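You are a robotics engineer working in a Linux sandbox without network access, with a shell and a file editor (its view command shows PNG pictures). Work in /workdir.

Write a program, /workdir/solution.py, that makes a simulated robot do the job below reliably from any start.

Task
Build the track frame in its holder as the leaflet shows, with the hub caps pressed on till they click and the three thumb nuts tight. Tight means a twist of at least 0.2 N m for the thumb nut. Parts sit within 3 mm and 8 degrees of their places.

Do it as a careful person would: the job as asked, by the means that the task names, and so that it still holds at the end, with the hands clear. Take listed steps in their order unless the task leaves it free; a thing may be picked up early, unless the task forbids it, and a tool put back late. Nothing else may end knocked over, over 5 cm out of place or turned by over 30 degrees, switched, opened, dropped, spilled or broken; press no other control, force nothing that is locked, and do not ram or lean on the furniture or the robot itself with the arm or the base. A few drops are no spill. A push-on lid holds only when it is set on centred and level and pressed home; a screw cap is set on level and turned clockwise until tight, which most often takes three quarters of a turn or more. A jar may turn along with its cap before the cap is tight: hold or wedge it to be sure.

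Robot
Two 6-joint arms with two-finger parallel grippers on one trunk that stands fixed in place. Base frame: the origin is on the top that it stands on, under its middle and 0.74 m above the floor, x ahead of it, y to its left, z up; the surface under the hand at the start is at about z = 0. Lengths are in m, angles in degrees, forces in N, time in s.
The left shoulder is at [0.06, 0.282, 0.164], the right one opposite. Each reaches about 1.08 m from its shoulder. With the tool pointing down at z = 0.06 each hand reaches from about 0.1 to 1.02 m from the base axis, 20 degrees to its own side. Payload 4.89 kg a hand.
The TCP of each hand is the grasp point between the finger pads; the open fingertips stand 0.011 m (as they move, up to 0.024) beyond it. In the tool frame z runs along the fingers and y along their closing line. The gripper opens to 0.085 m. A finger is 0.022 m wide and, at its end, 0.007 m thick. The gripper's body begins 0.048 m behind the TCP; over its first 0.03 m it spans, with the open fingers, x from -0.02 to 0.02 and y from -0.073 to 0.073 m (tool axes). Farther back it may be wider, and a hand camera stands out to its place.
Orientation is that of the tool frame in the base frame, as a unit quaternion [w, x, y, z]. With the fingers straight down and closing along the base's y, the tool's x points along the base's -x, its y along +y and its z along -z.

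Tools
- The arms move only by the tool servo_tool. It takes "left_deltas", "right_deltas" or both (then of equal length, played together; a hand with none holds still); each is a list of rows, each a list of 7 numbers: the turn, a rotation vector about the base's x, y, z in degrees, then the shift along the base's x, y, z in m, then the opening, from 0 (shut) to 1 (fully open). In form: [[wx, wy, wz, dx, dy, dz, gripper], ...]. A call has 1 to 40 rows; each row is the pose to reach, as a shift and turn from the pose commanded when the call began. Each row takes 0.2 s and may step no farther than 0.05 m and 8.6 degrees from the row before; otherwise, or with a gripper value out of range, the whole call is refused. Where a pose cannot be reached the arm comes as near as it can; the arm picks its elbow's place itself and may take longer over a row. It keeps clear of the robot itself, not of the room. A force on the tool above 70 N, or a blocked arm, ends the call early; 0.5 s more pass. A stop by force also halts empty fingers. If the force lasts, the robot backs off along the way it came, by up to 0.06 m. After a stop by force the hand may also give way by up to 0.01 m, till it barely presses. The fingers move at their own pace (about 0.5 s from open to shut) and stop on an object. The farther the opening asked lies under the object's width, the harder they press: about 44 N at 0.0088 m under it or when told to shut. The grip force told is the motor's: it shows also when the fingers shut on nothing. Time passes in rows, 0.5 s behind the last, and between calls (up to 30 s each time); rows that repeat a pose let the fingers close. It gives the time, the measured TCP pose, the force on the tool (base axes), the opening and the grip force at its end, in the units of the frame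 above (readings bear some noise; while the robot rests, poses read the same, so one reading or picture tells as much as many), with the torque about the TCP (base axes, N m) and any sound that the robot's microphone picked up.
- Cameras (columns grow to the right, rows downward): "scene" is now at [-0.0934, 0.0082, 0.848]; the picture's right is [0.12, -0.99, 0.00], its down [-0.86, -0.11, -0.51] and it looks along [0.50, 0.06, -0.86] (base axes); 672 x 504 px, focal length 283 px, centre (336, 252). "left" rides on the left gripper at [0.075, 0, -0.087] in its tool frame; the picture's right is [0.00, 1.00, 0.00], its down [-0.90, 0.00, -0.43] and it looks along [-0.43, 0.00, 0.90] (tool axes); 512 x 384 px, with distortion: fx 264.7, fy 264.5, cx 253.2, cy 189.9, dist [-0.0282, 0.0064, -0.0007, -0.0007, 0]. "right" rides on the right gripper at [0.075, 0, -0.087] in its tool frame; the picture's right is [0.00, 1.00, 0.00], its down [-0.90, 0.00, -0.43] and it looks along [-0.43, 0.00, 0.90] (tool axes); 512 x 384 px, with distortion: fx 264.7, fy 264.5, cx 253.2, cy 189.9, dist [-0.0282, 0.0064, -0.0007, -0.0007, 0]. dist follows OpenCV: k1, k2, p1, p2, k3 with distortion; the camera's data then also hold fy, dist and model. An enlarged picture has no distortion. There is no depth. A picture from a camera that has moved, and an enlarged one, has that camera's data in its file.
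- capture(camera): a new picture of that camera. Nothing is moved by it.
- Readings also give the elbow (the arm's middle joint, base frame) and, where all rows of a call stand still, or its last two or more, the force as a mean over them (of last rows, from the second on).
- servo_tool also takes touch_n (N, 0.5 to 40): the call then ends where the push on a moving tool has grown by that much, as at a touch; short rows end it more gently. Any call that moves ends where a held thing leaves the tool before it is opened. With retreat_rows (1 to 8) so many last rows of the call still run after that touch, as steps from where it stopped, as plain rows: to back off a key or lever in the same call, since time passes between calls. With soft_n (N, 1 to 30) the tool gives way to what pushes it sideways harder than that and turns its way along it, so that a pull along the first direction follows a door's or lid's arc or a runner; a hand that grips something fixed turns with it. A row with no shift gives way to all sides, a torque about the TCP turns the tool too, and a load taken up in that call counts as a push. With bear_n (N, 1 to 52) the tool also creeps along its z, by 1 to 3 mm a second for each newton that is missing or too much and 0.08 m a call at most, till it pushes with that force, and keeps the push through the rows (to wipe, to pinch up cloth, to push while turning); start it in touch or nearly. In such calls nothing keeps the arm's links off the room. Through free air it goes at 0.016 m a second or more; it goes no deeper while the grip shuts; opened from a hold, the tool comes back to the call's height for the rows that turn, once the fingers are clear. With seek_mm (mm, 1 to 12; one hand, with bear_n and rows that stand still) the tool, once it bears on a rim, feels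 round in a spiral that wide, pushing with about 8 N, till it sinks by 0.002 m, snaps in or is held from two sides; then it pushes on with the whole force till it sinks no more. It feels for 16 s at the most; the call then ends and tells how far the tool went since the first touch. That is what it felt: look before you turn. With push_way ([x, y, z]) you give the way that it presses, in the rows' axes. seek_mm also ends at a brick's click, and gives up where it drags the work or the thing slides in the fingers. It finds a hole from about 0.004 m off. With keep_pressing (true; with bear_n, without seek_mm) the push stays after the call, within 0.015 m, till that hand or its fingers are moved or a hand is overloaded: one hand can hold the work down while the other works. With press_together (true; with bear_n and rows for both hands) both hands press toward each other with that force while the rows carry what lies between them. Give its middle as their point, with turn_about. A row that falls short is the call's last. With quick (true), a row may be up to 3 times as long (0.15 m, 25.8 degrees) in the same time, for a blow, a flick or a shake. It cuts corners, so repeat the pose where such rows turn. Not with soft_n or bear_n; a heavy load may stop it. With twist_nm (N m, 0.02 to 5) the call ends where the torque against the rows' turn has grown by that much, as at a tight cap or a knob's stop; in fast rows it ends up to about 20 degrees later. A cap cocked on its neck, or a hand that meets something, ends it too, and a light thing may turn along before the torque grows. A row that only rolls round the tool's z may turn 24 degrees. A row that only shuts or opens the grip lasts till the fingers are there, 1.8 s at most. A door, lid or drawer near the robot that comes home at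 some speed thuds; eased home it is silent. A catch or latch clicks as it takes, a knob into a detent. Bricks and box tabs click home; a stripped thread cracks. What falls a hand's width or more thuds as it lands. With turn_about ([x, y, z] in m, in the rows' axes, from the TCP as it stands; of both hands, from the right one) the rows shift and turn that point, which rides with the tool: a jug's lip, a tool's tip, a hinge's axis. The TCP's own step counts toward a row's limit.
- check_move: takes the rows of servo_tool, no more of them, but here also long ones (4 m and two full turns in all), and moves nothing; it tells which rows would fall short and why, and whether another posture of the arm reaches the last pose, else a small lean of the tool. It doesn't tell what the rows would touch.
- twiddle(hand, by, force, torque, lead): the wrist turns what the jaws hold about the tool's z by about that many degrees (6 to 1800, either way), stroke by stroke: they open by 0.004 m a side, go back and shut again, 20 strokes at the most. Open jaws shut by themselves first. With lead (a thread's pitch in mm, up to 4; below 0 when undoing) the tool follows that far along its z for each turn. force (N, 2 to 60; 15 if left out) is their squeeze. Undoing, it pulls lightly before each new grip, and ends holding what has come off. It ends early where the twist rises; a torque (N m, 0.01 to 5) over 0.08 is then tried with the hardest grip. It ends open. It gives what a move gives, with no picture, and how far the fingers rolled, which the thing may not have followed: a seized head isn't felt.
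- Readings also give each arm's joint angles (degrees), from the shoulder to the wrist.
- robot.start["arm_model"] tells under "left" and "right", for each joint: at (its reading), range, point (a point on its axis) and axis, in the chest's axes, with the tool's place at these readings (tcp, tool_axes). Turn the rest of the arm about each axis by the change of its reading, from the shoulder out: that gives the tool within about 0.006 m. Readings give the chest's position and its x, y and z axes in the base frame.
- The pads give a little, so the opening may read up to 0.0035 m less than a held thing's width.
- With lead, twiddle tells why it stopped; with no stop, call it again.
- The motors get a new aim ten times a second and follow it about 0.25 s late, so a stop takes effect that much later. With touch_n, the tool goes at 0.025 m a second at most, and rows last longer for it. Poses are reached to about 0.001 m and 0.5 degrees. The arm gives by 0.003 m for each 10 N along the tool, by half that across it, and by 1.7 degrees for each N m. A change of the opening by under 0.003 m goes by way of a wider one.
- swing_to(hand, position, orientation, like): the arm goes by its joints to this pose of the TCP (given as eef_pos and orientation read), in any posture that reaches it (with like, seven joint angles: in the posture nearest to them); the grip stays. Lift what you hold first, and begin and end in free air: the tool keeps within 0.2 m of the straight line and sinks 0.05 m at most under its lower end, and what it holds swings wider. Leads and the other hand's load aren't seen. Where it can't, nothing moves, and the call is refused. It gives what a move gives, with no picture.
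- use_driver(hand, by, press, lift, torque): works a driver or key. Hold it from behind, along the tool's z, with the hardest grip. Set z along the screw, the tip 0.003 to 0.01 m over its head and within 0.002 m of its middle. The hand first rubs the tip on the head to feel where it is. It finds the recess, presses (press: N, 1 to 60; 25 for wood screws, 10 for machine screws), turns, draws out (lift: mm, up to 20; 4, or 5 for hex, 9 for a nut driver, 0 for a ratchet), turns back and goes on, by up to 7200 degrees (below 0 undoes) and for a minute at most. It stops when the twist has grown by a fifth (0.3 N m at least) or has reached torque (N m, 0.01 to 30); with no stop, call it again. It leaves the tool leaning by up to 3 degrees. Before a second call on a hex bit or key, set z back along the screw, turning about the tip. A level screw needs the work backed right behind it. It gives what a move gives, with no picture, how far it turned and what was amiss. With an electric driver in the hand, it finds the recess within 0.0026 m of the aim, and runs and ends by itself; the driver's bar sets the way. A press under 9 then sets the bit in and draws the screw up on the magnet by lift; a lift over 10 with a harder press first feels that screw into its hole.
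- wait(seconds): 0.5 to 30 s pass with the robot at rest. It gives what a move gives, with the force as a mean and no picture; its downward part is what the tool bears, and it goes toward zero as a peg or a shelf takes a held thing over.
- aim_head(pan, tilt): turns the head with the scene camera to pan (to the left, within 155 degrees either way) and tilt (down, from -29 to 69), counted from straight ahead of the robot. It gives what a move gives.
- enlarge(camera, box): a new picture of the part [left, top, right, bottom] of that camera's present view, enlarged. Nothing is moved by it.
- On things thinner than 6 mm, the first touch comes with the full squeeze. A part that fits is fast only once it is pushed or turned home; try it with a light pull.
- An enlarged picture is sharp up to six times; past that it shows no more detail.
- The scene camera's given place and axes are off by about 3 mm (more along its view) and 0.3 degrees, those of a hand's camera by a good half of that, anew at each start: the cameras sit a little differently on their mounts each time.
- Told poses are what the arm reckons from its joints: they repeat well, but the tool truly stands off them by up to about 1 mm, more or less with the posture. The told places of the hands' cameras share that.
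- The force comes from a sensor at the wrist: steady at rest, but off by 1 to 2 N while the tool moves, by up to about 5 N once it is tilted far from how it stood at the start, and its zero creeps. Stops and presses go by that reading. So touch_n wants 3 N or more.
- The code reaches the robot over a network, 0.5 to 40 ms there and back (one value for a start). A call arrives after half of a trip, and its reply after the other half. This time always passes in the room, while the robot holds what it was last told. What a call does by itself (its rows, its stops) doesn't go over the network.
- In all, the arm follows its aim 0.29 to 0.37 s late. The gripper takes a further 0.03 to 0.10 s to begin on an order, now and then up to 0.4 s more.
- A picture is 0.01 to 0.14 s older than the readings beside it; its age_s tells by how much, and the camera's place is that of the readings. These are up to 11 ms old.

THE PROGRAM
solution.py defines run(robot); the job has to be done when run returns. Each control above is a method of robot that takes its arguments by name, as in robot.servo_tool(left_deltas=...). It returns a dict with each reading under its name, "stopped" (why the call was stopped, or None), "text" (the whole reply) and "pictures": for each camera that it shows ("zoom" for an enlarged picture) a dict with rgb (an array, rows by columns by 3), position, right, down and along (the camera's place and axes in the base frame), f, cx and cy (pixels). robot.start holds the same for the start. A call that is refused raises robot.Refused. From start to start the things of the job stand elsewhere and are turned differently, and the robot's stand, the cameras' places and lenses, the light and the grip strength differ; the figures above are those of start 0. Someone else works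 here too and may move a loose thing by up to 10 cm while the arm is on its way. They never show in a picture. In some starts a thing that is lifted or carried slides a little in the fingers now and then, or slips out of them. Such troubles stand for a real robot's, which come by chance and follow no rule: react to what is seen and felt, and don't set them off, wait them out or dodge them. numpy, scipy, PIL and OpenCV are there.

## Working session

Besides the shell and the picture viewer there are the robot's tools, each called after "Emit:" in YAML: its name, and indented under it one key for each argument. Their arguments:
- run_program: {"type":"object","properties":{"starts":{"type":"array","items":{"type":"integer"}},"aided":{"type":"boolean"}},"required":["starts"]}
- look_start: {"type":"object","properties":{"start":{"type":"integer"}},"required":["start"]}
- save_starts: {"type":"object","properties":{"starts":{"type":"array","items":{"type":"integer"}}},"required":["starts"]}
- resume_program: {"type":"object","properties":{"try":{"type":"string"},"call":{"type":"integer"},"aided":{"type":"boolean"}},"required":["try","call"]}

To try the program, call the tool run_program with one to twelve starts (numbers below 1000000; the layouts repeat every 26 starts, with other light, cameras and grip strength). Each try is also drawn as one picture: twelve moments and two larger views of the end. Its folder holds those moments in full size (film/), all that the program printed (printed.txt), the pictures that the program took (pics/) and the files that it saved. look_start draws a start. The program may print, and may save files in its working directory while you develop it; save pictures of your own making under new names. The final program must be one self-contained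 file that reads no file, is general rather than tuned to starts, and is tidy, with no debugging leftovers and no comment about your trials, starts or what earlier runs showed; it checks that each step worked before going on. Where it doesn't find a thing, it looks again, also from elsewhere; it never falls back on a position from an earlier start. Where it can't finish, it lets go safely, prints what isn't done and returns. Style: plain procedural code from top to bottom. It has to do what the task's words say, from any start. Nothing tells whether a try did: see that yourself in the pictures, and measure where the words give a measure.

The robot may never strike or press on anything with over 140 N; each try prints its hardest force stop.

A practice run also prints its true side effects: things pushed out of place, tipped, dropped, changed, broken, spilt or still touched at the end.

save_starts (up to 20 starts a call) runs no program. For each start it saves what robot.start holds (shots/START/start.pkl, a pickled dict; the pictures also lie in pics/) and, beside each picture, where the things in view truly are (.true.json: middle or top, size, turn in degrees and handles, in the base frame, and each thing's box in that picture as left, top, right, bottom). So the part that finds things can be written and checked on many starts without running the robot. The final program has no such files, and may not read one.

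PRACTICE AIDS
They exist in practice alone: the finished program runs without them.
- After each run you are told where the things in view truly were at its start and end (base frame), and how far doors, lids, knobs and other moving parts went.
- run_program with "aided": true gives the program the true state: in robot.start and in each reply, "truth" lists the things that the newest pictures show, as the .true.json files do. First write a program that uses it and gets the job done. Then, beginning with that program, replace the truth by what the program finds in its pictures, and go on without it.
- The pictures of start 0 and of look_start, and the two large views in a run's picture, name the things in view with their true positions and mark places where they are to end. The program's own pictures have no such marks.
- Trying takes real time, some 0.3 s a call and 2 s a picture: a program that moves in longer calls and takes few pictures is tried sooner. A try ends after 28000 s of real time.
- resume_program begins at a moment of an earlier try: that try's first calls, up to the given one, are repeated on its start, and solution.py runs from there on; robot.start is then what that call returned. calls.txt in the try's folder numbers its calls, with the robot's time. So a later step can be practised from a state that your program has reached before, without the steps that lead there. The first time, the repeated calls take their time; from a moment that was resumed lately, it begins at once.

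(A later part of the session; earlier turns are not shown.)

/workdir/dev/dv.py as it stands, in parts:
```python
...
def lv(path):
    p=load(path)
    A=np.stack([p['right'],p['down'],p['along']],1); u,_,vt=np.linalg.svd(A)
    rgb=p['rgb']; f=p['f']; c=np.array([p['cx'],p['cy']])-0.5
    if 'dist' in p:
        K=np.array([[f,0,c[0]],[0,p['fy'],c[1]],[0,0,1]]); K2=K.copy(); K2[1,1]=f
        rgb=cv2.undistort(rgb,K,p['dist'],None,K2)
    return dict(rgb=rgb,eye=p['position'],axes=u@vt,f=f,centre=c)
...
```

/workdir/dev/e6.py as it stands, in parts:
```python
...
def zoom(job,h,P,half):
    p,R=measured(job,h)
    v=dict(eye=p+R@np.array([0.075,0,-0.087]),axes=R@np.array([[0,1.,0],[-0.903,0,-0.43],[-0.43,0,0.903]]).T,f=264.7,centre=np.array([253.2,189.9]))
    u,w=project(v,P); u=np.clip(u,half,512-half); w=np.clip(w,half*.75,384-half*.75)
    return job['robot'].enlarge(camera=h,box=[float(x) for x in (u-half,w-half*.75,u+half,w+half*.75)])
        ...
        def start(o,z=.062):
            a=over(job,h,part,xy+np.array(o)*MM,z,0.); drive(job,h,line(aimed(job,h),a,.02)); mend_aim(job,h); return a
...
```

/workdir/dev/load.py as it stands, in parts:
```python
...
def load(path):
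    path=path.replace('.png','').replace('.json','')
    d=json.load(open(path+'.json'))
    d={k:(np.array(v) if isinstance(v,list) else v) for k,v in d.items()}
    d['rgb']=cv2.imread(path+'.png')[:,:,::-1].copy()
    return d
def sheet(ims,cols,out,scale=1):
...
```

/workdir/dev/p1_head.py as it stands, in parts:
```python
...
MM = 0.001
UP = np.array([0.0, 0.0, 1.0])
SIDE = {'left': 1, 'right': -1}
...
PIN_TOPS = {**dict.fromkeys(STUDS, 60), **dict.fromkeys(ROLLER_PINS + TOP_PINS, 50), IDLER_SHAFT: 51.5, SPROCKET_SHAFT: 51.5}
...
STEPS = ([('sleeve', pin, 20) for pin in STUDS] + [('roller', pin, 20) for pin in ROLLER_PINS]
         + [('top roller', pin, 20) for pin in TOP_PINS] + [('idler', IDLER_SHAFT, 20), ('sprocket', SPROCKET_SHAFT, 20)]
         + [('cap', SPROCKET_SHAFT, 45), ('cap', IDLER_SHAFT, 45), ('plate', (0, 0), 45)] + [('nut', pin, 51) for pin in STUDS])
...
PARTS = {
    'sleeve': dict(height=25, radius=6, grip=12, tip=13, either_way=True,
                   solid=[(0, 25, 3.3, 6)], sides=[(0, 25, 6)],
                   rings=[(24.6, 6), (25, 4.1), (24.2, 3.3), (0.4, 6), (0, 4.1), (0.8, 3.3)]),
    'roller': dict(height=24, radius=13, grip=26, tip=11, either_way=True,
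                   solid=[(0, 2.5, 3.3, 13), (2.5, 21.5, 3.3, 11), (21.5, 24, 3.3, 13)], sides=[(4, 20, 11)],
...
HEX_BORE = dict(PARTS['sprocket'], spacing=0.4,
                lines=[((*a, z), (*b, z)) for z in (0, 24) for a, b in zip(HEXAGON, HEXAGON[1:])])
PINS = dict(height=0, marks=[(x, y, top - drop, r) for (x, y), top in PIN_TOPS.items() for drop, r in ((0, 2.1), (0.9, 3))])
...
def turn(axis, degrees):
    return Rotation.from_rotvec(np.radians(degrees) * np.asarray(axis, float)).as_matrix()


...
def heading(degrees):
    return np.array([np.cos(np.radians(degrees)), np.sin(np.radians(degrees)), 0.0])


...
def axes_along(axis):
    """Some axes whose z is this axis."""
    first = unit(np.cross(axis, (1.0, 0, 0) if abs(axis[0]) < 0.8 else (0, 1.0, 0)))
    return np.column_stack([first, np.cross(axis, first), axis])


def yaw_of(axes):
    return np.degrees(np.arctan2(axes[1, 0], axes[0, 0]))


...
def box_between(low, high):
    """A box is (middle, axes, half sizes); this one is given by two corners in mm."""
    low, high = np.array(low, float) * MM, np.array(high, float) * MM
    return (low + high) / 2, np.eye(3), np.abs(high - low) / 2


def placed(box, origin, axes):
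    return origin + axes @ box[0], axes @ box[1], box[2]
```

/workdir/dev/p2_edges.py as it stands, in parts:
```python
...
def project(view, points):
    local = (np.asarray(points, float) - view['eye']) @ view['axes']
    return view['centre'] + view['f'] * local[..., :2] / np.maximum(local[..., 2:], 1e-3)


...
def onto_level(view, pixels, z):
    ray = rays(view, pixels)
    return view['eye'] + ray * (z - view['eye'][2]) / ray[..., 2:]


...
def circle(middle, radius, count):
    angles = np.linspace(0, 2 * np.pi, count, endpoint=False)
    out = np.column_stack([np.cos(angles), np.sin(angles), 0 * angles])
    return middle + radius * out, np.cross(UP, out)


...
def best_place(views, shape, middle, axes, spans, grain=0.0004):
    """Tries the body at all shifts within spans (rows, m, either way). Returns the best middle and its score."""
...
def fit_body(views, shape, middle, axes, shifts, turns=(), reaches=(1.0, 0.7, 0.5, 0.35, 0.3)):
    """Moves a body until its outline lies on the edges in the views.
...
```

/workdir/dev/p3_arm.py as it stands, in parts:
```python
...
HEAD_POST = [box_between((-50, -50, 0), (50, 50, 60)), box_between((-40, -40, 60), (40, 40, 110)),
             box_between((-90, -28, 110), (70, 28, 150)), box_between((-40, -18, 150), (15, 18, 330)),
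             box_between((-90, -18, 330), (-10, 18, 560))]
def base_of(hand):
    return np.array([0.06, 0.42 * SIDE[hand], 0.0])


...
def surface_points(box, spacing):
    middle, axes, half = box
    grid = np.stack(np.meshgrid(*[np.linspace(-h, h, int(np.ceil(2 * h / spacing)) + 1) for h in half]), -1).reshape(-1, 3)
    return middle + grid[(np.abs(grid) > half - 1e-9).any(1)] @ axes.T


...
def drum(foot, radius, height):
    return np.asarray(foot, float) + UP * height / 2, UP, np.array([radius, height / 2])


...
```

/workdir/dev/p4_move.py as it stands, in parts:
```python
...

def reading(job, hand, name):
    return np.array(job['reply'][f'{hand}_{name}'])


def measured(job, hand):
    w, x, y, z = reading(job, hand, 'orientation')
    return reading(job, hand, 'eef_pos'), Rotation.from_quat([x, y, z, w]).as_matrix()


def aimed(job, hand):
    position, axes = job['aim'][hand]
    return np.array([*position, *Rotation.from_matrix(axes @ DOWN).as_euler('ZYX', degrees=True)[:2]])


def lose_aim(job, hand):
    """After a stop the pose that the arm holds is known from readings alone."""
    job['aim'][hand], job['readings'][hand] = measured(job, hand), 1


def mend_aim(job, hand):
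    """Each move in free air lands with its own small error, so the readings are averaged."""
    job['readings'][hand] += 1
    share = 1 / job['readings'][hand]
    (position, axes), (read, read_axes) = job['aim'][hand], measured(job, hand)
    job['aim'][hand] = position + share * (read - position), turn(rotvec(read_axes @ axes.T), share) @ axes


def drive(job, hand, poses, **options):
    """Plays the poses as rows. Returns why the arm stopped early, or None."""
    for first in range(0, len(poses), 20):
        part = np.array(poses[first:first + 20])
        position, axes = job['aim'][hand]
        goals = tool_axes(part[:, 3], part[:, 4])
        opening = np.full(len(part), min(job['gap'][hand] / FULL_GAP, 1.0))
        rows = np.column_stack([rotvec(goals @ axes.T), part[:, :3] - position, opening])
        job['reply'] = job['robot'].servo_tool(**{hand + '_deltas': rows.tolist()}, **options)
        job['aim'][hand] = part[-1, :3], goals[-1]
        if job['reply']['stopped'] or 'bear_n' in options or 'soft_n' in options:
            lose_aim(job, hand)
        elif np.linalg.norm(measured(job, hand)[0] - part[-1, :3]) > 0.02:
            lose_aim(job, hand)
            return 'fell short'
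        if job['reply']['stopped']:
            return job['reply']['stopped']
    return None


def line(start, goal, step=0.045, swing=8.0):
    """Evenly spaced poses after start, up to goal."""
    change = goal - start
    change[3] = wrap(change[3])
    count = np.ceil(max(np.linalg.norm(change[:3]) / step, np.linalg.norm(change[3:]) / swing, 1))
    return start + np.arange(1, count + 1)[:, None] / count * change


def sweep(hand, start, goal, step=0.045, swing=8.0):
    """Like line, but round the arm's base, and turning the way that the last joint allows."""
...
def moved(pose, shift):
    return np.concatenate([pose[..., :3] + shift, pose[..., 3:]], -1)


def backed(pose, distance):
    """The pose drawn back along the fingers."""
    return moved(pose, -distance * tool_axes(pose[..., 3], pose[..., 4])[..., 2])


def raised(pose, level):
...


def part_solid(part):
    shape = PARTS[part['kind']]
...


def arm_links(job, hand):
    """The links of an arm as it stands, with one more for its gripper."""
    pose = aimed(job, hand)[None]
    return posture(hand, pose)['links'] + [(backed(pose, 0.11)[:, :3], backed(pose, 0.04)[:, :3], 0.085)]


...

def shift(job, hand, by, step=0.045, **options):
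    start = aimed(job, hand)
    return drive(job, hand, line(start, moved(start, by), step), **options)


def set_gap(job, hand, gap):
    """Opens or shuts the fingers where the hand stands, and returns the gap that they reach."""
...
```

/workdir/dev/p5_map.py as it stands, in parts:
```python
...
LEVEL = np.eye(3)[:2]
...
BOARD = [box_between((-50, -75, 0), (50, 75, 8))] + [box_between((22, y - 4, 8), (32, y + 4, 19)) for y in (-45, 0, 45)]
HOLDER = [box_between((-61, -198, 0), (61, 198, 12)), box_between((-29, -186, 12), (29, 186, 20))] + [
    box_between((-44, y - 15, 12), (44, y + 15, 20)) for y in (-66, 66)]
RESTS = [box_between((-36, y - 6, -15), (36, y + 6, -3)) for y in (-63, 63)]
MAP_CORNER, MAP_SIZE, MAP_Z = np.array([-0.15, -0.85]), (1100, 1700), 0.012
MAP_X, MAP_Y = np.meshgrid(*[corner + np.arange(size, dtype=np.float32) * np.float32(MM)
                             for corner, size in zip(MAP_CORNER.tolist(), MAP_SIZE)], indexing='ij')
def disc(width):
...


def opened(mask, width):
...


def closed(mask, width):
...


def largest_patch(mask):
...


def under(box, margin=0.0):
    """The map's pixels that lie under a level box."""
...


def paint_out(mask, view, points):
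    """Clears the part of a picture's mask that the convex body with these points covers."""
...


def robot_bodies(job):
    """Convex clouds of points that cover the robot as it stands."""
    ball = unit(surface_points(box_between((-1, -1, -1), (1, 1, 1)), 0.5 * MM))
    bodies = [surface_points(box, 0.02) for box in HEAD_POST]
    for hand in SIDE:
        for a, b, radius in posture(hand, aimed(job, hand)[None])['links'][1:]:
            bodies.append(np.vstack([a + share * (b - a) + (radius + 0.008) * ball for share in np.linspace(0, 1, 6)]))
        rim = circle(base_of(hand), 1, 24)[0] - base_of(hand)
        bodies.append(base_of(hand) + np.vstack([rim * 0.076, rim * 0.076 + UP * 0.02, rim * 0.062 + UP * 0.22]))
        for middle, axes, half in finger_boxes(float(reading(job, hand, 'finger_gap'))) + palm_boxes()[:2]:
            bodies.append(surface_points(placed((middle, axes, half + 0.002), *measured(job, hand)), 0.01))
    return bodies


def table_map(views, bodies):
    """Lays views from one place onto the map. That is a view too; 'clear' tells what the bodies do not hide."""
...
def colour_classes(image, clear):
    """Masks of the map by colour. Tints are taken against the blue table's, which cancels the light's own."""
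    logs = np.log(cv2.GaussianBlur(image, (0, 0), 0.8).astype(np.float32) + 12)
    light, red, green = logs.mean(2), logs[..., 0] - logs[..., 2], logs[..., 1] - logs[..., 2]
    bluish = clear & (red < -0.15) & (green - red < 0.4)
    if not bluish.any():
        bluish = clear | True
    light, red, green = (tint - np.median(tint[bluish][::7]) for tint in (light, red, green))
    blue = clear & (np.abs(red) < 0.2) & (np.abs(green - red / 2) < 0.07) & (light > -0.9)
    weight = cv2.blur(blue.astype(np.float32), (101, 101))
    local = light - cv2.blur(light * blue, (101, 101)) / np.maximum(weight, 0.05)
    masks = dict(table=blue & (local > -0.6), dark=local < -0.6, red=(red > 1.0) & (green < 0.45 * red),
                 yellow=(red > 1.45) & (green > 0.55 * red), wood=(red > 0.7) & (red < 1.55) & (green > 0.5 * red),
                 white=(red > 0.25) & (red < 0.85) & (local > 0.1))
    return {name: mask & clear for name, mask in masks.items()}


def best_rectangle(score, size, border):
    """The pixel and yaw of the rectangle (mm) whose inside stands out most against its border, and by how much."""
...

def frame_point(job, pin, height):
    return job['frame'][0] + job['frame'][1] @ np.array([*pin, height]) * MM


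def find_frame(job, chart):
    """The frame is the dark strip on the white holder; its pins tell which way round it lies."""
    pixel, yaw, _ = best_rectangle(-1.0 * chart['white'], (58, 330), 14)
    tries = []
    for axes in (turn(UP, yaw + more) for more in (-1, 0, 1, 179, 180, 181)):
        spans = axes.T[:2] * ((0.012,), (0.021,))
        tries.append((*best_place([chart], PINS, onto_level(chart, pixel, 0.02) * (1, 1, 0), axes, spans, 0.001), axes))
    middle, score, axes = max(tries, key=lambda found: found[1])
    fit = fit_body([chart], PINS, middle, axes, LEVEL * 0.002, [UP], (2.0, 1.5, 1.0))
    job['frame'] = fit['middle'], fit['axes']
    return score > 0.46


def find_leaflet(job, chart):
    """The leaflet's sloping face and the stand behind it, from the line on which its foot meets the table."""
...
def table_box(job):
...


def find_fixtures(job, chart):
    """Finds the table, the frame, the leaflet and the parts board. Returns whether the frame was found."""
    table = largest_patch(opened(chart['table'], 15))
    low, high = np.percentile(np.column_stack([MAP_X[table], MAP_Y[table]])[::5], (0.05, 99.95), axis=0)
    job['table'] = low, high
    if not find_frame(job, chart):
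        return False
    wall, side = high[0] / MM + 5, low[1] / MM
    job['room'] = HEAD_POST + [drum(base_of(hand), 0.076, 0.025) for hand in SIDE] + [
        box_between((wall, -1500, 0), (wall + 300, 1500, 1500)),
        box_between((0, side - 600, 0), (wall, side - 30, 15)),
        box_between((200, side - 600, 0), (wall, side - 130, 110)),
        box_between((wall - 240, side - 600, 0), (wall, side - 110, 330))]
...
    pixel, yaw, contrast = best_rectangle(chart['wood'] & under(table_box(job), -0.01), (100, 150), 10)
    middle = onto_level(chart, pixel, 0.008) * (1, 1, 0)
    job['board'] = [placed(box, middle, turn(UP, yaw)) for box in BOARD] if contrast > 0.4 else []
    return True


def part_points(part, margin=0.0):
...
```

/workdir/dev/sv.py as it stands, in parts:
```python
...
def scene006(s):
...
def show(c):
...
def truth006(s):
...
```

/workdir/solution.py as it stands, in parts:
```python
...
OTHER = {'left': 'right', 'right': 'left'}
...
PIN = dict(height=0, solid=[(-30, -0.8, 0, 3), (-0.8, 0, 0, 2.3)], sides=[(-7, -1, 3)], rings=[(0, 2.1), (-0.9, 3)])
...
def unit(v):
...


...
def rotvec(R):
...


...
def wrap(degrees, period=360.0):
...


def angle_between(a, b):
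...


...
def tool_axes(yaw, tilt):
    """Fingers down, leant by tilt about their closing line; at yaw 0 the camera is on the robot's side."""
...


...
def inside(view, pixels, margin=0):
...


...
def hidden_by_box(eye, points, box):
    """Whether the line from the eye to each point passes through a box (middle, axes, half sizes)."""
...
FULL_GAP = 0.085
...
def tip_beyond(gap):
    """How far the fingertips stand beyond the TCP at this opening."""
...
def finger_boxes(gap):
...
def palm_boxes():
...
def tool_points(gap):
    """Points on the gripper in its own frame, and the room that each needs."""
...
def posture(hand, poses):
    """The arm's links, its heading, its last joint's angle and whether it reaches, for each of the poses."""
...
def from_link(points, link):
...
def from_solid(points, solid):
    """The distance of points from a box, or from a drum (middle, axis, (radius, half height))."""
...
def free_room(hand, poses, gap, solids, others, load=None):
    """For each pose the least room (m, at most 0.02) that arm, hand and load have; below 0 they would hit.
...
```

```bash
cd /workdir/dev; python3 - <<'E'
s=open('p5_map.py').read()
a=s.index('def find_fixtures')
s=s[:a]+'''def find_fixtures(job, chart):
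    """Finds the table's edges, the wall and the bench beside it, the leaflet and the parts board."""
    x, y, _ = job['frame'][0]
    limits = []
    for k, band, least in ((0, np.abs(MAP_Y - y) < 0.42, 0.3), (1, np.abs(MAP_X - x - 0.1) < 0.14, 0.7)):
        share = (chart['table'] & band).sum(1 - k) / np.maximum((chart['clear'] & band).sum(1 - k), 40)
        run = largest_patch(closed(share[None] > least, 1) | (np.abs(np.arange(len(share)) * MM + MAP_CORNER[k] - (x, y)[k]) < 0.38))
        limits.append(MAP_CORNER[k] + np.flatnonzero(closed(run, 1))[[0, -1]] * MM)
    job['table'] = low, high = np.array(limits).T
    wall, side = high[0] / MM + 5, low[1] / MM
    job['room'] = HEAD_POST + [drum(base_of(hand), 0.076, 0.025) for hand in SIDE] + [
        box_between((wall, -1500, 0), (wall + 300, 1500, 1500)),
        box_between((0, side - 600, 0), (wall, side - 30, 15)),
        box_between((200, side - 600, 0), (wall, side - 130, 110)),
        box_between((wall - 240, side - 600, 0), (wall, side - 110, 330))]
    job['leaflet'] = find_leaflet(job, chart) or job['leaflet']
    pixel, yaw, contrast = best_rectangle(chart['wood'] & under(table_box(job), -0.01), (100, 150), 10)
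    if contrast > 0.4:
        job['board'] = [placed(box, onto_level(chart, pixel, 0.008) * (1, 1, 0), turn(UP, yaw)) for box in BOARD]
'''
s=s.replace("""        run = largest_patch(closed(share[None] > least, 1) | (np.abs(np.arange(len(share)) * MM + MAP_CORNER[k] - (x, y)[k]) < 0.38))
        limits.append(MAP_CORNER[k] + np.flatnonzero(closed(run, 1))[[0, -1]] * MM)
""","""        limits.append(MAP_CORNER[k] + np.flatnonzero(np.convolve(share > least, np.ones(9), 'same') > 6)[[0, -1]] * MM)
""")
open('p5_map.py','w').write(s)
open('p6_parts.py','w').write('''
# ---------------------------------------------------------------- finding the parts
# A part is a dict: kind, middle and axes; 'sure' once it was seen whole and well, 'fitted' once it is on the frame.

def part_points(part, margin=0.0):
    """Points whose hull covers a part."""
    middle, axes, half = part_solid(part)
    if part['kind'] == 'plate':
        return surface_points((middle, axes, half + margin), 0.009)
    rim = circle(0, half[0] + margin, 20)[0]
    return middle + np.vstack([rim + UP * sign * (half[1] + margin) for sign in (-1, 1)]) @ part['axes'].T


def box_points(boxes, margin):
    return [surface_points((middle, axes, half + margin), 0.03) for middle, axes, half in boxes]


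def uncovered(chart, clouds):
    """The map's pixels that none of these convex clouds of points covers."""
    mask = np.ones(MAP_SIZE, np.uint8)
    for points in clouds:
        paint_out(mask, chart, points)
    return mask > 0


def cover(chart, mask, part):
    """The share of a part's picture that lies in the mask, and how well the two fit each other."""
    hull = cv2.convexHull(np.round(project(chart, part_points(part))).astype(np.int32))[:, 0]
    low, high = hull.min(0) - 6, hull.max(0) + 7
    if low.min() < 0 or (high > MAP_SIZE[::-1]).any():
        return 0.0, 0.0
    near = mask[low[1]:high[1], low[0]:high[0]]
    within = cv2.fillConvexPoly(np.zeros(near.shape, np.uint8), hull - low, 1)
    both, around = (near & (within > 0)).sum(), cv2.dilate(within, disc(11)) > 0
    return both / within.sum(), both / (near & around | (within > 0)).sum()


def ground_under(job, place):
    """The height of what a round part would stand on there."""
    boxes = job['board'][:1] + [placed(box, *job['frame']) for box in HOLDER]
    boxes += [part_solid(part) for part in job['parts'] if part['kind'] == 'plate']
    tops = [middle[2] + half[2] for middle, axes, half in boxes if (np.abs((place - middle) @ axes)[:2] < half[:2]).all()]
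    return max(tops, default=0.0)


def resting_poses(kind):
    """The ways that a round part can rest on a level top: its axis and the height of its middle."""
    shape = PARTS[kind]
    poses = [(axis, shape['height'] / 2 * MM) for axis in ([UP] if shape['either_way'] else [UP, -UP])]
    return poses + [(heading(yaw), shape['radius'] * MM) for yaw in range(0, 180 if shape['either_way'] else 360, 15)]


def name_patch(job, chart, odd, pixel, kinds):
    """The part that best explains the odd patch at this pixel. Of a shiny sleeve little looks odd."""
    tries = []
    for kind in kinds:
        for axis, height in resting_poses(kind):
            level, axes = ground_under(job, onto_level(chart, pixel, MAP_Z)) + height, axes_along(axis)
            spans = LEVEL * (0.016 if kind in ('sleeve', 'idler', 'sprocket') else 0.011)
            middle, edges = best_place([chart], PARTS[kind], onto_level(chart, pixel, level), axes, spans, 0.001)
            part = dict(kind=kind, middle=middle, axes=axes, edges=edges)
            fit = cover(chart, odd, part)[1]
            tries.append((edges + 0.5 * (min(3 * fit, 0.6) if kind == 'sleeve' else fit) + 0.06 * (axis[2] > 0), part))
    return max(tries, key=lambda found: found[0], default=(0.0, None))


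def find_round_parts(job, chart, changed=None):
    """The round parts that lie about on a map, and the mask of where any part would have shown.

    On the holder only what is yellow, red or has changed since the last survey stands out.
    """
    reach = [(MAP_X > 0.04) | (np.abs(np.abs(MAP_Y) - 0.2) < 0.1), under(table_box(job), -0.01)]
    searched = chart['clear'] & np.all(reach, 0) & uncovered(chart, box_points(job['leaflet'][:1], 0.004))
    plain = uncovered(chart, box_points([placed(HOLDER[0], *job['frame'])] + job['rests'], 0.004))
    built = uncovered(chart, box_points([placed(box_between((-35, -184, 12), (35, 184, 66)), *job['frame'])], 0))
    built &= uncovered(chart, [part_points(part, 0.005) for part in job['parts'] if part['kind'] == 'plate'])
    odd = built & (chart['yellow'] | chart['red'] | plain & ~chart['table'] & ~chart['wood'])
    if changed is not None:
        odd |= changed & ~(plain & built)
    odd = opened(closed(opened(odd & searched, 3), 7), 5)
    searched &= plain & built
    left, parts = odd.astype(np.uint8), []
    for _ in range(40):
        _, radius, _, pixel = cv2.minMaxLoc(cv2.distanceTransform(left, cv2.DIST_L2, 5))
        if radius < 2.8:
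            break
        near = np.hypot(*np.mgrid[-30:31, -30:31]) <= radius + 1
        shares = {name: cv2.getRectSubPix(chart[name].view(np.uint8), (61, 61), pixel)[near].mean() for name in COLOURED}
        colour = max(shares, key=shares.get) if max(shares.values()) > 0.3 else 'dark'
        kinds = [kind for kind in COLOURED[colour] if 0.3 < radius / PARTS[kind]['radius'] < 1.9]
        score, part = name_patch(job, chart, odd, pixel, kinds)
        cv2.circle(left, pixel, int(radius) + 4, 0, -1)
        if score > 0.8 and part['edges'] > 0.5 and not any(overlapping(part, other) for other in parts):
            paint_out(left, chart, part_points(part, 0.004))
            parts.append(dict(part, sure=score > 0.97 and cover(chart, searched, part)[0] > 0.9))
    return parts, searched


def overlapping(part, other):
    return np.linalg.norm(part['middle'] - other['middle']) < 0.5 * (PARTS[part['kind']]['radius'] + PARTS[other['kind']]['radius']) * MM + 0.009


def find_plate(job, chart):
    """The plate is the long yellow patch; its holes tell which way round it lies."""
    yellow = chart['yellow'] & under(table_box(job)) & uncovered(chart, box_points(job['leaflet'][:1], 0.004))
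    pixel, yaw, contrast = best_rectangle(yellow, (56, 220), 8)
    if contrast < 0.5:
        return None
    tries = []
    for axes in (turn(UP, yaw + more + half) for more in (-1.5, 0, 1.5) for half in (0, 180)):
        tries.append((*best_place([chart], PARTS['plate'], onto_level(chart, pixel, 0.015), axes, LEVEL * 0.009, 0.001), axes))
    middle, edges, axes = max(tries, key=lambda found: found[1])
    fit = fit_body([chart], PARTS['plate'], middle, axes, LEVEL * 0.002, [UP], (2.0, 1.5, 1.0))
    return dict(kind='plate', middle=fit['middle'], axes=fit['axes'], sure=edges > 0.55)


def loose_parts(job):
    return [part for part in job['parts'] if not part.get('fitted') and all(part is not load for load in job['load'].values())]


def forget(job, part):
    job['parts'] = [other for other in job['parts'] if other is not part]


def update_parts(job, chart, changed=None, keep=None):
    """Brings the list of parts up to what a map shows. A part that it misses is first doubted, then forgotten."""
    found, searched = find_round_parts(job, chart, changed)
    known = [part for part in loose_parts(job) if part['kind'] != 'plate']
    for part in known:
        same = [new for new in found if overlapping(part, new)]
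        if same and part is not keep:
            new = max(same, key=lambda other: other['sure'])
            agrees = new['kind'] == part['kind'] and np.linalg.norm(new['middle'] - part['middle']) < 0.008
            if (new['sure'] or not part['sure']) and not (agrees and part.get('examined')):
                part.update(new, examined=False)
        elif not same and part is not keep and cover(chart, searched, part)[0] > 0.95:
            if not part['sure']:
                forget(job, part)
            part['sure'] = False
    job['parts'] += [new for new in found if not any(overlapping(part, new) for part in known)]
    job['unseen'] &= ~cv2.erode(searched.view(np.uint8), disc(31)).view(bool)


def missing_kinds(job):
    """The kinds of which fewer parts are known for sure than the leaflet asks for."""
    known = [part['kind'] for part in job['parts'] if part['sure']]
    wanted = [kind for kind, _, _ in STEPS]
    return [kind for kind in PARTS if known.count(kind) < wanted.count(kind)]
''')
E
cat > /tmp/t8.py <<'E'
import sys; sys.path.insert(0,'/workdir/dev')
from sv import *
import time,json
for s in map(int,sys.argv[1:]):
    views,job=scene006(s); t=time.time(); job.update(leaflet=[],board=[],load={},unseen=np.ones(MAP_SIZE,bool))
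    wide=lv(f'/workdir/runs/006_start{s}/pics/003_scene')
    chart=table_map([wide]+views,robot_bodies(job))
    find_frame(job,chart); find_fixtures(job,chart); t1=time.time()
    pl=find_plate(job,chart); job['parts']=[pl]; job['rests']=[placed(b,pl['middle'],pl['axes']) for b in RESTS]
    update_parts(job,chart); parts=job['parts'][1:]
    T=truth006(s); tp=[x for x in T if x['kind']=='plate'][0]; off=tp['middle']-pl['middle']; off[2]=0
    print(s,((job['table']-job['frame'][0][:2])*1e3).round().ravel(),pl['sure'],end=' ')
    for p in parts:
        d=[np.linalg.norm((x['middle']-p['middle']-off)[:2]) for x in T]; k=int(np.argmin(d)); x=T[k]
        bad=d[k]>.011 or x['kind']!=p['kind'] or p['axes'][2,2]<.9
        if d[k]<.02: x['seen']=True
        if bad or not p['sure']: print('|','BAD' if bad else 'ok',p['sure'],p['kind'],p['middle'][:2].round(2),'e%.2f'%(p['edges']),x['kind'],round(d[k]*1e3),end=' ')
    print('missed',len([1 for x in T if not x.get('seen') and x['kind']!='plate']))
E
python3 /tmp/t8.py 1 2 3 4 5 6 > /tmp/o1 2>&1 & python3 /tmp/t8.py 7 8 9 10 11 12 > /tmp/o2 2>&1; wait; cat /tmp/o1 /tmp/o2; python3 -c "
import cv2,json
print(cv2.imread('/workdir/runs/006_start1/pics/004_zoom.png').shape); import glob; f=sorted(glob.glob('/workdir/runs/010_start12/pics/*zoom.png'))[0]; print(cv2.imread(f).shape, open(f[:-3]+'json').read()); print(open('/workdir/runs/006_start1/pics/010_left.json').read())" | tr -d ' \n'; head -12 /workdir/runs/006_start1/calls.txt | cut -c1-150
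```

```text
1 [-413. -580.  420.  575.] True | BAD False sleeve [0.65 0.66] e0.54 roller 274 | BAD False sleeve [0.65 0.52] e0.55 roller 214 missed 1
2 [-416. -582.  425.  585.] True | ok False cap [ 0.16 -0.02] e0.83 cap 1 missed 4
3 [-417. -586.  425.  584.] True | ok False roller [0.55 0.05] e0.76 roller 0 | ok False sleeve [ 0.55 -0.01] e0.66 sleeve 1 missed 1
4 [-416. -580.  422.  582.] True | ok False sprocket [ 0.21 -0.26] e0.63 sprocket 8 missed 2
5 [-416. -581.  422.  582.] True missed 2
6 [-416. -587.  427.  583.] True | ok False roller [0.24 0.44] e0.76 roller 2 | BAD True cap [ 0.15 -0.23] e0.66 nut 1 missed 1
7 [-419. -585.  427.  585.] True | ok False sprocket [ 0.25 -0.39] e0.69 sprocket 1 | BAD True cap [ 0.26 -0.26] e0.79 sleeve 75 | ok False top roller [ 0.28 -0.11] e0.84 top roller 1 | ok False roller [0.15 0.  ] e0.73 roller 0 | BAD False top roller [ 0.57 -0.25] e0.69 nut 4 missed 1
8 [-416. -581.  420.  580.] True missed 2
9 [-420. -586.  424.  585.] True | BAD True cap [ 0.57 -0.25] e0.83 sleeve 56 | BAD True cap [ 0.12 -0.17] e0.67 nut 3 missed 0
10 [-416. -582.  421.  581.] True | BAD False sleeve [0.11 0.25] e0.57 idler 3 | BAD False cap [0.25 0.32] e0.69 roller 13 missed 1
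11 [-417. -583.  426.  584.] True | ok False top roller [0.25 0.4 ] e0.83 top roller 1 | ok False nut [ 0.43 -0.03] e0.70 nut 2 | BAD True roller [ 0.3  -0.32] e0.80 nut 9 missed 2
12 [-413. -574.  415.  579.] True missed 4
(504,672,3)(384,512,3){"position":[0.4808,-0.1917,0.1754],"right":[-0.0001,1.0,-0.0031],"down":[0.9053,0.0013,0.4248],"along":[0.4248,-0.0027,-0.9053],"f":1351.5,"cx":253.7,"cy":202.0,"age_s":0.046}{"position":[0.3247,0.4005,0.387],"right":[0.0012,1.0,0.0003],"down":[0.9025,-0.0012,0.4307],"along":[0.4307,-0.0003,-0.9025],"f":264.7,"cx":253.2,"cy":189.9,"fy":264.5,"dist":[-0.0282,0.0064,-0.0007,-0.0007,0],"model":"radial","age_s":0.042}1 2.6 s servo_tool
2 3.7 s aim_head
3 3.7 s capture
4 3.7 s enlarge
5 3.7 s enlarge
6 3.8 s enlarge
7 3.8 s enlarge
8 3.8 s enlarge
9 3.8 s enlarge
10 3.8 s capture
11 3.8 s capture
12 7.7 s servo_tool
```

```bash
cd /workdir/dev; cat > /tmp/t9.py <<'E'
import sys; sys.path.insert(0,'/workdir/dev')
from sv import *
ims=[]
for s,p in ((6,(.153,-.232)),(9,(.119,-.17)),(11,(.304,-.324)),(7,(.569,-.251)),(1,(.65,.52)),(10,(.251,.317))):
    views,job=scene006(s)
    chart=table_map(views,robot_bodies(job)); r,c=((np.array(p)-MAP_CORNER)/MM).astype(int)
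    o=show(chart)[::-1,::-1]
    ims.append(np.vstack([cv2.resize(np.ascontiguousarray(x[r-40:r+40,c-40:c+40][::-1,::-1]),None,fx=3,fy=3) for x in (chart['rgb'],o)]))
sheet(ims,6,'/tmp/a.png')
E
python3 /tmp/t9.py
```

```text
(no output)
```

View /tmp/a.png

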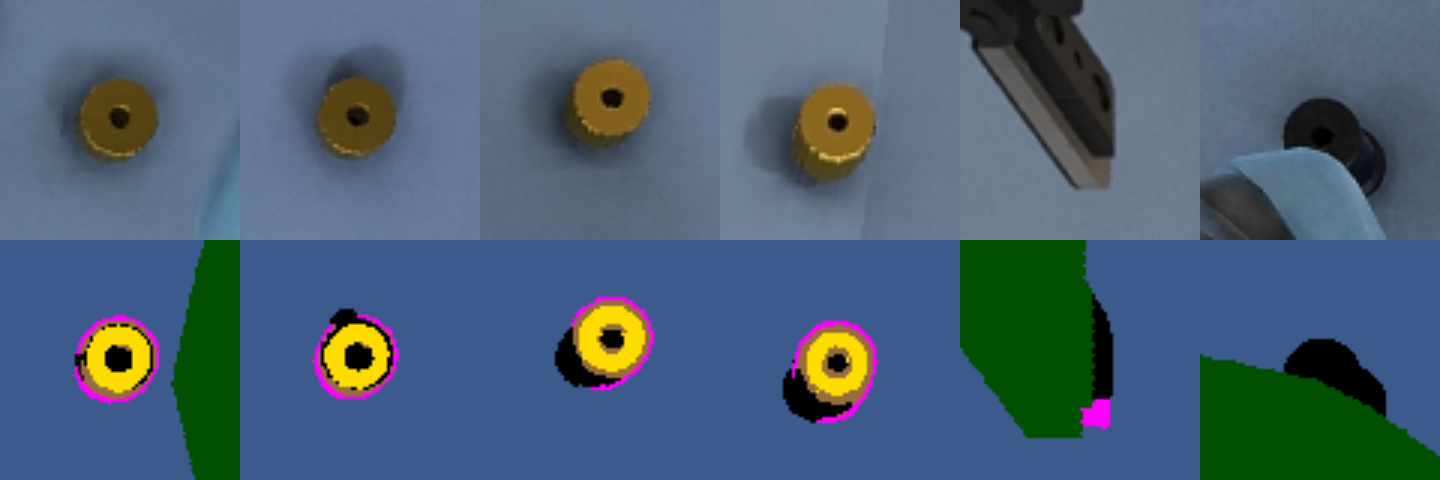

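```bash
cd /workdir/dev; python3 - <<'E'
s=open('p5_map.py').read()
s=s.replace("wood=(red > 0.7) & (red < 1.55) & (green > 0.5 * red),","wood=opened((red > 0.7) & (red < 1.55) & (green > 0.5 * red), 5),")
s=s.replace("placed((middle, axes, half + 0.002), *measured(job, hand))","placed((middle, axes, half + margin), *measured(job, hand))")
s=s.replace("def robot_bodies(job):","def robot_bodies(job, margin):")
s=s.replace("COLOURED = dict(dark=['roller', 'cap', 'sleeve', 'idler'], yellow=['top roller', 'nut'], red=['sprocket'])","COLOURED = dict(red=['sprocket'], yellow=['top roller', 'nut'], dark=['roller', 'cap', 'sleeve', 'idler'])")
open('p5_map.py','w').write(s)
s=open('p6_parts.py').read()
s=s.replace("""        shares = {name: cv2.getRectSubPix(chart[name].view(np.uint8), (61, 61), pixel)[near].mean() for name in COLOURED}
        colour = max(shares, key=shares.get) if max(shares.values()) > 0.3 else 'dark'
""","""        colour = next((name for name in COLOURED
                       if cv2.getRectSubPix(chart[name].view(np.uint8), (61, 61), pixel)[near].mean() > 0.25), 'dark')
""")
open('p6_parts.py','w').write(s)
E
sed -i 's/robot_bodies(job)/robot_bodies(job,.008)/' /tmp/t8.py
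python3 /tmp/t8.py 1 2 3 4 5 6 > /tmp/o1 2>&1 & python3 /tmp/t8.py 7 8 9 10 11 12 > /tmp/o2 2>&1; wait; cat /tmp/o1 /tmp/o2; python3 - <<'E'
import pickle,glob
f=glob.glob('/workdir/shots/*/start.pkl')[0]; d=pickle.load(open(f,'rb'))
print([k for k in d]); print({k:(type(v).__name__,v if k!='rgb' else v.shape) for k,v in d['pictures']['left'].items()})
E
cat /workdir/runs/010_start12/printed.txt | grep -n -i -E "stroke|twiddle|1deg|>>" | cut -c1-330 | tail -22
```

```text
1 [-413. -580.  420.  575.] True missed 1
2 [-416. -582.  425.  585.] True | ok False cap [ 0.16 -0.02] e0.83 cap 1 missed 4
3 [-417. -586.  425.  584.] True | ok False roller [0.55 0.05] e0.76 roller 0 | ok False sleeve [ 0.55 -0.01] e0.66 sleeve 1 missed 1
4 [-416. -580.  422.  582.] True | ok False sprocket [ 0.21 -0.26] e0.63 sprocket 8 missed 2
5 [-416. -581.  422.  582.] True missed 2
6 [-416. -587.  427.  583.] True | ok False roller [0.24 0.44] e0.76 roller 2 missed 1
7 [-419. -585.  427.  585.] True | ok False sprocket [ 0.25 -0.39] e0.69 sprocket 1 | BAD True cap [ 0.26 -0.26] e0.79 sleeve 75 | ok False top roller [ 0.28 -0.12] e0.84 top roller 1 | ok False roller [0.15 0.  ] e0.73 roller 0 missed 1
8 [-416. -581.  420.  580.] True missed 2
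9 [-420. -586.  424.  585.] True | BAD True cap [ 0.57 -0.25] e0.83 sleeve 56 missed 0
10 [-416. -582.  421.  581.] True | BAD False sleeve [0.11 0.25] e0.57 idler 3 | BAD False cap [0.25 0.32] e0.69 roller 13 missed 1
11 [-417. -583.  426.  584.] True | ok False top roller [0.25 0.4 ] e0.83 top roller 1 | ok False nut [ 0.43 -0.03] e0.70 nut 2 missed 2
12 [-413. -574.  415.  579.] True missed 4
['stopped', 'text', 'clock', 'left_eef_pos', 'left_orientation', 'left_force', 'left_moment', 'left_finger_gap', 'left_finger_force', 'left_joint angles', 'left_elbow', 'right_eef_pos', 'right_orientation', 'right_force', 'right_moment', 'right_finger_gap', 'right_finger_force', 'right_joint angles', 'right_elbow', 'chest position', 'chest axes', 'head pan, tilt', 'pictures', 'arm_model']
{'position': ('ndarray', array([0.5534, 0.2329, 0.3437])), 'right': ('ndarray', array([-6.e-04,  1.e+00,  6.e-04])), 'down': ('ndarray', array([9.024e-01, 3.000e-04, 4.309e-01])), 'along': ('ndarray', array([ 4.309e-01,  8.000e-04, -9.024e-01])), 'f': ('float', 264.7), 'cx': ('float', 253.2), 'cy': ('float', 189.9), 'fy': ('float', 264.5), 'dist': ('ndarray', array([-0.0282,  0.0064, -0.0007, -0.0007,  0.    ])), 'model': ('str', 'radial'), 'age_s': ('float', 0.027), 'rgb': ('ndarray', (384, 512, 3))}
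19:   >> 
21:   >> 
24:   >> stopped in row 2 (right hand): it sank and bears again, or is held from two sides; the commanded pose is now the measured one
27:   >> stopped in row 2 (right hand): it sank and bears again, or is held from two sides; the commanded pose is now the measured one
72:stroke t159 [365.  -44.8  83. ] F [0.4, 0.1, 0.1] M [-0.01, -0.03, 0.04] g 0.0259 None []
74:stroke t168 [364.6 -45.2  82.1] F [0.0, 0.3, 0.3] M [-0.03, -0.02, 0.03] g 0.0256 None []
76:stroke t177 [364.6 -45.1  81.8] F [0.1, 0.1, 0.1] M [-0.02, -0.03, 0.03] g 0.0259 None []
78:stroke t186 [364.7 -45.   80.5] F [0.2, 0.2, 0.4] M [0.01, 0.01, 0.03] g 0.0259 None []
80:stroke t196 [364.6 -44.9  80.1] F [0.6, 0.1, 0.3] M [0.02, 0.03, 0.04] g 0.0256 None []
82:stroke t204 [364.7 -44.9  78.8] F [0.2, -0.2, 0.5] M [-0.05, 0.05, 0.03] g 0.0259 None []
84:stroke t214 [364.6 -44.9  78.4] F [-0.5, -0.1, 0.1] M [0.02, -0.02, 0.04] g 0.0259 None []
86:stroke t225 [364.7 -45.3  77.6] F [-0.1, -0.2, 0.5] M [0.02, 0.04, 0.09] g 0.0259 None []
88:stroke t232 [364.7 -45.4  77.5] F [-0.6, -0.2, 0.2] M [0.06, -0.01, -0.05] g 0.0259 stopped in row 3 (right hand): the torque grew by the amount asked; the commanded pose is now the measured one []
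90:   >> stopped in row 3 (right hand): the torque grew by the amount asked; the commanded pose is now the measured one
91:twiddle t240 [365.  -45.   77.3] F [0.1, -0.2, 0.0] M [0.03, 0.01, 0.01] g 0.0387 None []
92:   >> fingers rolled: 120.0|strokes: 2
93:1deg t244 [365.1 -45.1  77.3] F [0.5, 0.0, 0.3] M [-0.14, -0.07, 0.18] g 0.0259 None []
94:1deg t245 [365.1 -45.1  77.3] F [0.3, -1.0, 1.4] M [0.11, 0.13, 0.17] g 0.0259 None []
95:1deg t246 [365.1 -45.1  77.3] F [0.3, -0.1, 0.3] M [0.16, 0.06, 0.16] g 0.0259 None []
96:1deg t248 [365.1 -45.1  77.3] F [-0.3, -0.5, 0.6] M [-0.13, -0.13, 0.22] g 0.0259 None []
97:1deg t249 [365.1 -45.1  77.3] F [0.2, -0.8, 0.5] M [-0.13, -0.04, 0.2] g 0.0259 None []
98:1deg t250 [365.1 -45.1  77.3] F [0.4, -0.5, 0.4] M [-0.12, -0.07, 0.19] g 0.0259 None []
```

```bash
cd /workdir/dev; python3 - <<'E'
s=open('p4_move.py').read()
s=s.replace('''    for first in range(0, len(poses), 20):
        part = np.array(poses[first:first + 20])
        position, axes = job['aim'][hand]
        goals = tool_axes(part[:, 3], part[:, 4])
        opening = np.full(len(part), min(job['gap'][hand] / FULL_GAP, 1.0))
        rows = np.column_stack([rotvec(goals @ axes.T), part[:, :3] - position, opening])
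''','''    for first in range(0, len(poses), 40):
        part = np.array(poses[first:first + 40])
        position, axes = job['aim'][hand]
        goals = tool_axes(part[:, 3], part[:, 4])
        turns = rotvec(goals @ axes.T)
        for before, here in zip(turns, turns[1:]):
            if np.linalg.norm(here - before) > 180:
                here *= 1 - 360 / np.linalg.norm(here)
        rows = np.column_stack([turns, part[:, :3] - position, np.full(len(part), min(job['gap'][hand] / FULL_GAP, 1.0))])
''')
a=s.index('def arm_links'); b=s.index('def shift')
s=s[:a]+'''def arm_links(hand, pose):
    """The links of an arm at this pose, with one more for its gripper."""
    return posture(hand, pose[None])['links'] + [(backed(pose[None], 0.11)[:, :3], backed(pose[None], 0.04)[:, :3], 0.085)]


def fixed_solids(job):
    solids = job['room'] + job['leaflet'] + job['board'] + job['rests']
    if job['frame'] is not None:
        solids += [placed(box, *job['frame']) for box in HOLDER]
        solids += [drum(frame_point(job, pin, 0), 0.003, top * MM) for pin, top in PIN_TOPS.items()]
    return solids


def room_at(job, hand, poses, gap=None, without=None, other=None):
    """The room at these poses for the hand with its load, or else for the bare hand with this opening.

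    The other arm is taken to be parked unless its pose is given.
    """
    load = job['load'][hand]
    points = load['points'] if load and gap is None else None
    if gap is None:
        gap = load['gap'] if load else max(job['gap'][hand], reading(job, hand, 'finger_gap'))
    solids = fixed_solids(job) + [part_solid(part) for part in job['parts'] if part is not without and part is not load]
    others = arm_links(OTHER[hand], PARKED[OTHER[hand]] if other is None else other)
    return free_room(hand, poses, gap, solids, others, points)


def route(job, hand, goal):
    """Legs of poses that lead to the goal clear of everything, as low as may be; None if there are none."""
    start, other, load = aimed(job, hand), aimed(job, OTHER[hand]), job['load'][hand]
    needs = np.minimum(room_at(job, hand, np.array([start, goal]), other=other) - 0.001, 0.007)
    if np.linalg.norm(start[:2] - goal[:2]) < 0.03 and np.abs(wrap(start[3:] - goal[3:])).max() < 12:
        if room_at(job, hand, line(start, goal, 0.008), other=other).min() >= max(needs.min(), 0):
            return [line(start, goal)]
    hang = max(0.024, load['points'][:, 2].max() if load and load['kind'] != 'plate' else 0)
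    levels = hang + np.array((0.038, 0.052, 0.069, 0.09, 0.12, 0.16, 0.22, 0.29))
    chance = np.random.default_rng(0)
    for trial in range(250):
        level = levels[trial] if trial < len(levels) else chance.uniform(levels[0], 0.13 + trial * 0.001)
        stops = [raised(start, level), raised(goal, level)]
        if trial >= len(levels):
            direct = sweep(hand, *stops)
            via = direct[chance.integers(len(direct))] + chance.normal(size=5) * (0.07, 0.07, 0.03, 25, 8)
            via[2], via[4] = max(via[2], level), via[4] * chance.uniform()
            stops.insert(1, via)
        fine = np.vstack([sweep(hand, a, b, 0.012, 4.0) for a, b in zip(stops, stops[1:])])
        if any(room_at(job, hand, some, other=other).min() < 0.007 for some in (fine[::4], fine)):
            continue
        if (np.abs(np.diff(posture(hand, fine)['roll'])) > 30).any():
            continue
        if all(room_at(job, hand, line(a, b, 0.01), other=other).min() >= need
               for (a, b), need in zip(((start, stops[0]), (stops[-1], goal)), needs)):
            legs = [(start, stops[0])] + list(zip(stops, stops[1:])) + [(stops[-1], goal)]
            return [line(a, b) if k in (0, len(legs) - 1) else sweep(hand, a, b)
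                    for k, (a, b) in enumerate(legs) if np.abs(a - b).max() > 1e-4]
    return None


def travel(job, hand, goal):
    """Takes the hand through free air to the goal. Returns None, or why it is not there."""
    legs = route(job, hand, np.array(goal, float))
    if legs is None:
        return 'no way'
    for leg in legs:
        stopped = drive(job, hand, np.vstack([leg, leg[-1]]) if leg is legs[-1] else leg)
        if stopped:
            return stopped
        mend_aim(job, hand)
    return None if np.linalg.norm(measured(job, hand)[0] - goal[:3]) < 0.004 else 'fell short'


def park(job, hand):
    if np.linalg.norm(aimed(job, hand)[:3] - PARKED[hand][:3]) > 0.01:
        travel(job, hand, PARKED[hand])


def go(job, hand, goal):
    """Like travel, with the other arm out of the way."""
    park(job, OTHER[hand])
    job['active'] = hand
    return travel(job, hand, goal)


'''+s[b:]
s=s.replace("def reading(job","PARKED = {hand: np.array([0.34, 0.6 * side, 0.28, 0, 0]) for hand, side in SIDE.items()}\n\n\ndef reading(job",1)
open('p4_move.py','w').write(s)
s=open('p5_map.py').read()
a=s.index('def frame_point'); b=s.index('def find_frame')
fp=s[a:b]; s=s[:a]+s[b:]
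s=s.replace("""    job['frame'] = fit['middle'], fit['axes']
    return score > 0.46""","""    return (fit['middle'], fit['axes']) if score > 0.46 else None""").replace("def find_frame(job, chart)","def find_frame(chart)")
s=s.replace("job['room'] = HEAD_POST + [drum(base_of(hand), 0.076, 0.025) for hand in SIDE] + [","job['room'] = STAND + [")
open('p5_map.py','w').write(s)
s=open('p4_move.py').read()
s=s.replace("def fixed_solids",fp+"def fixed_solids").replace("PARKED = {","STAND = HEAD_POST + [drum(base_of(hand), 0.076, 0.025) for hand in SIDE]\nPARKED = {")
open('p4_move.py','w').write(s)
s=open('p6_parts.py').read()
s=s.replace('''    """The kinds of which fewer parts are known for sure than the leaflet asks for."""
    known = [part['kind'] for part in job['parts'] if part['sure']]''','''    """The kinds of which fewer parts are known than the leaflet asks for."""
    known = [part['kind'] for part in job['parts']]''')
open('p6_parts.py','w').write(s)
E
cat > p7_look.py <<'E'

# ---------------------------------------------------------------- looking

CAMERA_AT = np.array([0.075, 0, -0.087])
CAMERA_ALONG = unit((-0.43, 0, 0.9))
SURVEYING = {hand: np.array([0.4, 0.4 * side, 0.3, 0, 0]) for hand, side in SIDE.items()}


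def as_view(picture):
    u, _, vt = np.linalg.svd(np.column_stack([picture[name] for name in ('right', 'down', 'along')]))
    view = dict(rgb=np.ascontiguousarray(picture['rgb']), eye=np.array(picture['position'], float), axes=u @ vt,
                f=picture['f'], centre=np.array([picture['cx'], picture['cy']]) - 0.5)
    if 'dist' in picture:
        lens, plain = (np.array([[view['f'], 0, view['centre'][0]], [0, fy, view['centre'][1]], [0, 0, 1]])
                       for fy in (picture['fy'], view['f']))
        view['rgb'] = cv2.undistort(view['rgb'], lens, np.array(picture['dist'], float), None, plain)
    return view


def hand_view(job, hand, position, axes):
    """The view that a hand's camera has at this pose of the tool, with a stale picture."""
    lens = job['lens'][hand]
    blocks = finger_boxes(float(reading(job, hand, 'finger_gap'))) + palm_boxes()[:1]
    return dict(lens, eye=position + axes @ lens['eye'], axes=axes @ lens['axes'],
                blocks=[placed(box, position, axes) for box in blocks])


def look(job, camera, box=None):
    """A new view from a camera, of all that it sees or of a box in its picture."""
    if box is None:
        view = as_view(job['robot'].capture(camera=camera)['pictures'][camera])
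    else:
        view = as_view(job['robot'].enlarge(camera=camera, box=[float(edge) for edge in box])['pictures']['zoom'])
    if camera == 'scene':
        return dict(view, eye=view['eye'] + job['mount'][camera])
    position, axes = measured(job, camera)
    return dict(view, eye=view['eye'] + axes @ job['mount'][camera], blocks=hand_view(job, camera, position, axes)['blocks'])


def look_at(job, hand, place, radius):
    """An enlarged view of a ball round this place."""
    view = hand_view(job, hand, *measured(job, hand))
    size = np.array(view['rgb'].shape[1::-1], float)
    half = size / size[1] * np.clip(view['f'] * radius / np.linalg.norm(place - view['eye']), size[1] / 12, size[1] / 2.1)
    middle = np.clip(project(view, place), half, size - half)
    return look(job, hand, (*(middle - half), *(middle + half)))


def hand_map(job, hand, tiles=1):
    """The map of what a hand's camera sees, from so many pictures each way."""
    size = np.array(job['lens'][hand]['rgb'].shape[1::-1], float)
    boxes = [(*(size * 0.46 * corner), *(size * (0.46 * np.array(corner) + 0.54))) for corner in np.ndindex(2, 2)]
    return table_map([look(job, hand, box) for box in (boxes if tiles > 1 else [None])], robot_bodies(job, 0.003))


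def scene_map(job, pan=0.0):
    """The map of what the head's camera sees, with both arms held where they hide little."""
    for hand in sorted(SIDE, key=lambda hand: hand != job['active']):
        travel(job, hand, SURVEYING[hand])
    job['reply'] = job['robot'].aim_head(pan=pan, tilt=62)
    views = [look(job, 'scene')]
    size = np.array(views[0]['rgb'].shape[1::-1], float)
    for corner in [(u, v) for v in (-0.32, 0.06) for u in (-0.77, -0.26, 0.25)]:
        low = np.maximum(views[0]['centre'] + views[0]['f'] * np.array(corner), 0)
        views.append(look(job, 'scene', (*low, *np.minimum(low + views[0]['f'] * np.array((0.52, 0.39)), size))))
    return table_map(views, robot_bodies(job, 0.008))


def changes_since(job, chart):
    """Where the head's map differs from the last one in which all parts were known, but for what was fitted since."""
    if job['before'] is None:
        return None
    now, before = (np.log(cv2.GaussianBlur(rgb, (0, 0), 1.0).astype(np.float32) + 12) for rgb in (chart['rgb'], job['before']))
    change = now - before
    change -= np.median(change[chart['table']][::9], 0)
    fitted = [part_points(part, 0.003) for part in job['parts'] if part.get('fitted') == 'new']
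    return (np.abs(change).max(2) > 0.3) & uncovered(chart, fitted)


def survey(job):
    """Finds anew what stands on the table: with the head first, and with the hands where the head cannot see."""
    chart = scene_map(job)
    find_fixtures(job, chart)
    if not any(part['kind'] == 'plate' and part.get('fitted') for part in job['parts']):
        plate = find_plate(job, chart)
        job['parts'] = [part for part in job['parts'] if part['kind'] != 'plate'] + ([plate] if plate else [])
        if plate and job['before'] is None:
            job['rests'] = [placed(box, plate['middle'], plate['axes']) for box in RESTS]
    job['unseen'] = under(table_box(job), -0.03) & (MAP_X > 0.07) & (np.hypot(MAP_X - 0.06, np.abs(MAP_Y) - 0.42) > 0.09)
    for box in job['leaflet'] + [placed(HOLDER[0], *job['frame'])]:
        job['unseen'] &= ~under(box, 0.075 if box is job['leaflet'][0] else 0.01) if job['leaflet'] else ~under(box, 0.01)
    first = job['before'] is None
    update_parts(job, chart, changes_since(job, chart))
    search(job)
    if first or not missing_kinds(job) and not any(on_holder(job, part) for part in loose_parts(job)):
        job['before'] = chart['rgb']
        for part in job['parts']:
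            part['fitted'] = part.get('fitted') and 'old'


def on_holder(job, part):
    return (np.abs((part['middle'] - job['frame'][0]) @ job['frame'][1])[:2] < HOLDER[0][2][:2]).all()


def in_sight(job, hand, pose, points, margin):
    """Which of the points the hand's camera would see from this pose."""
    view = hand_view(job, hand, pose[:3], tool_axes(*pose[3:]))
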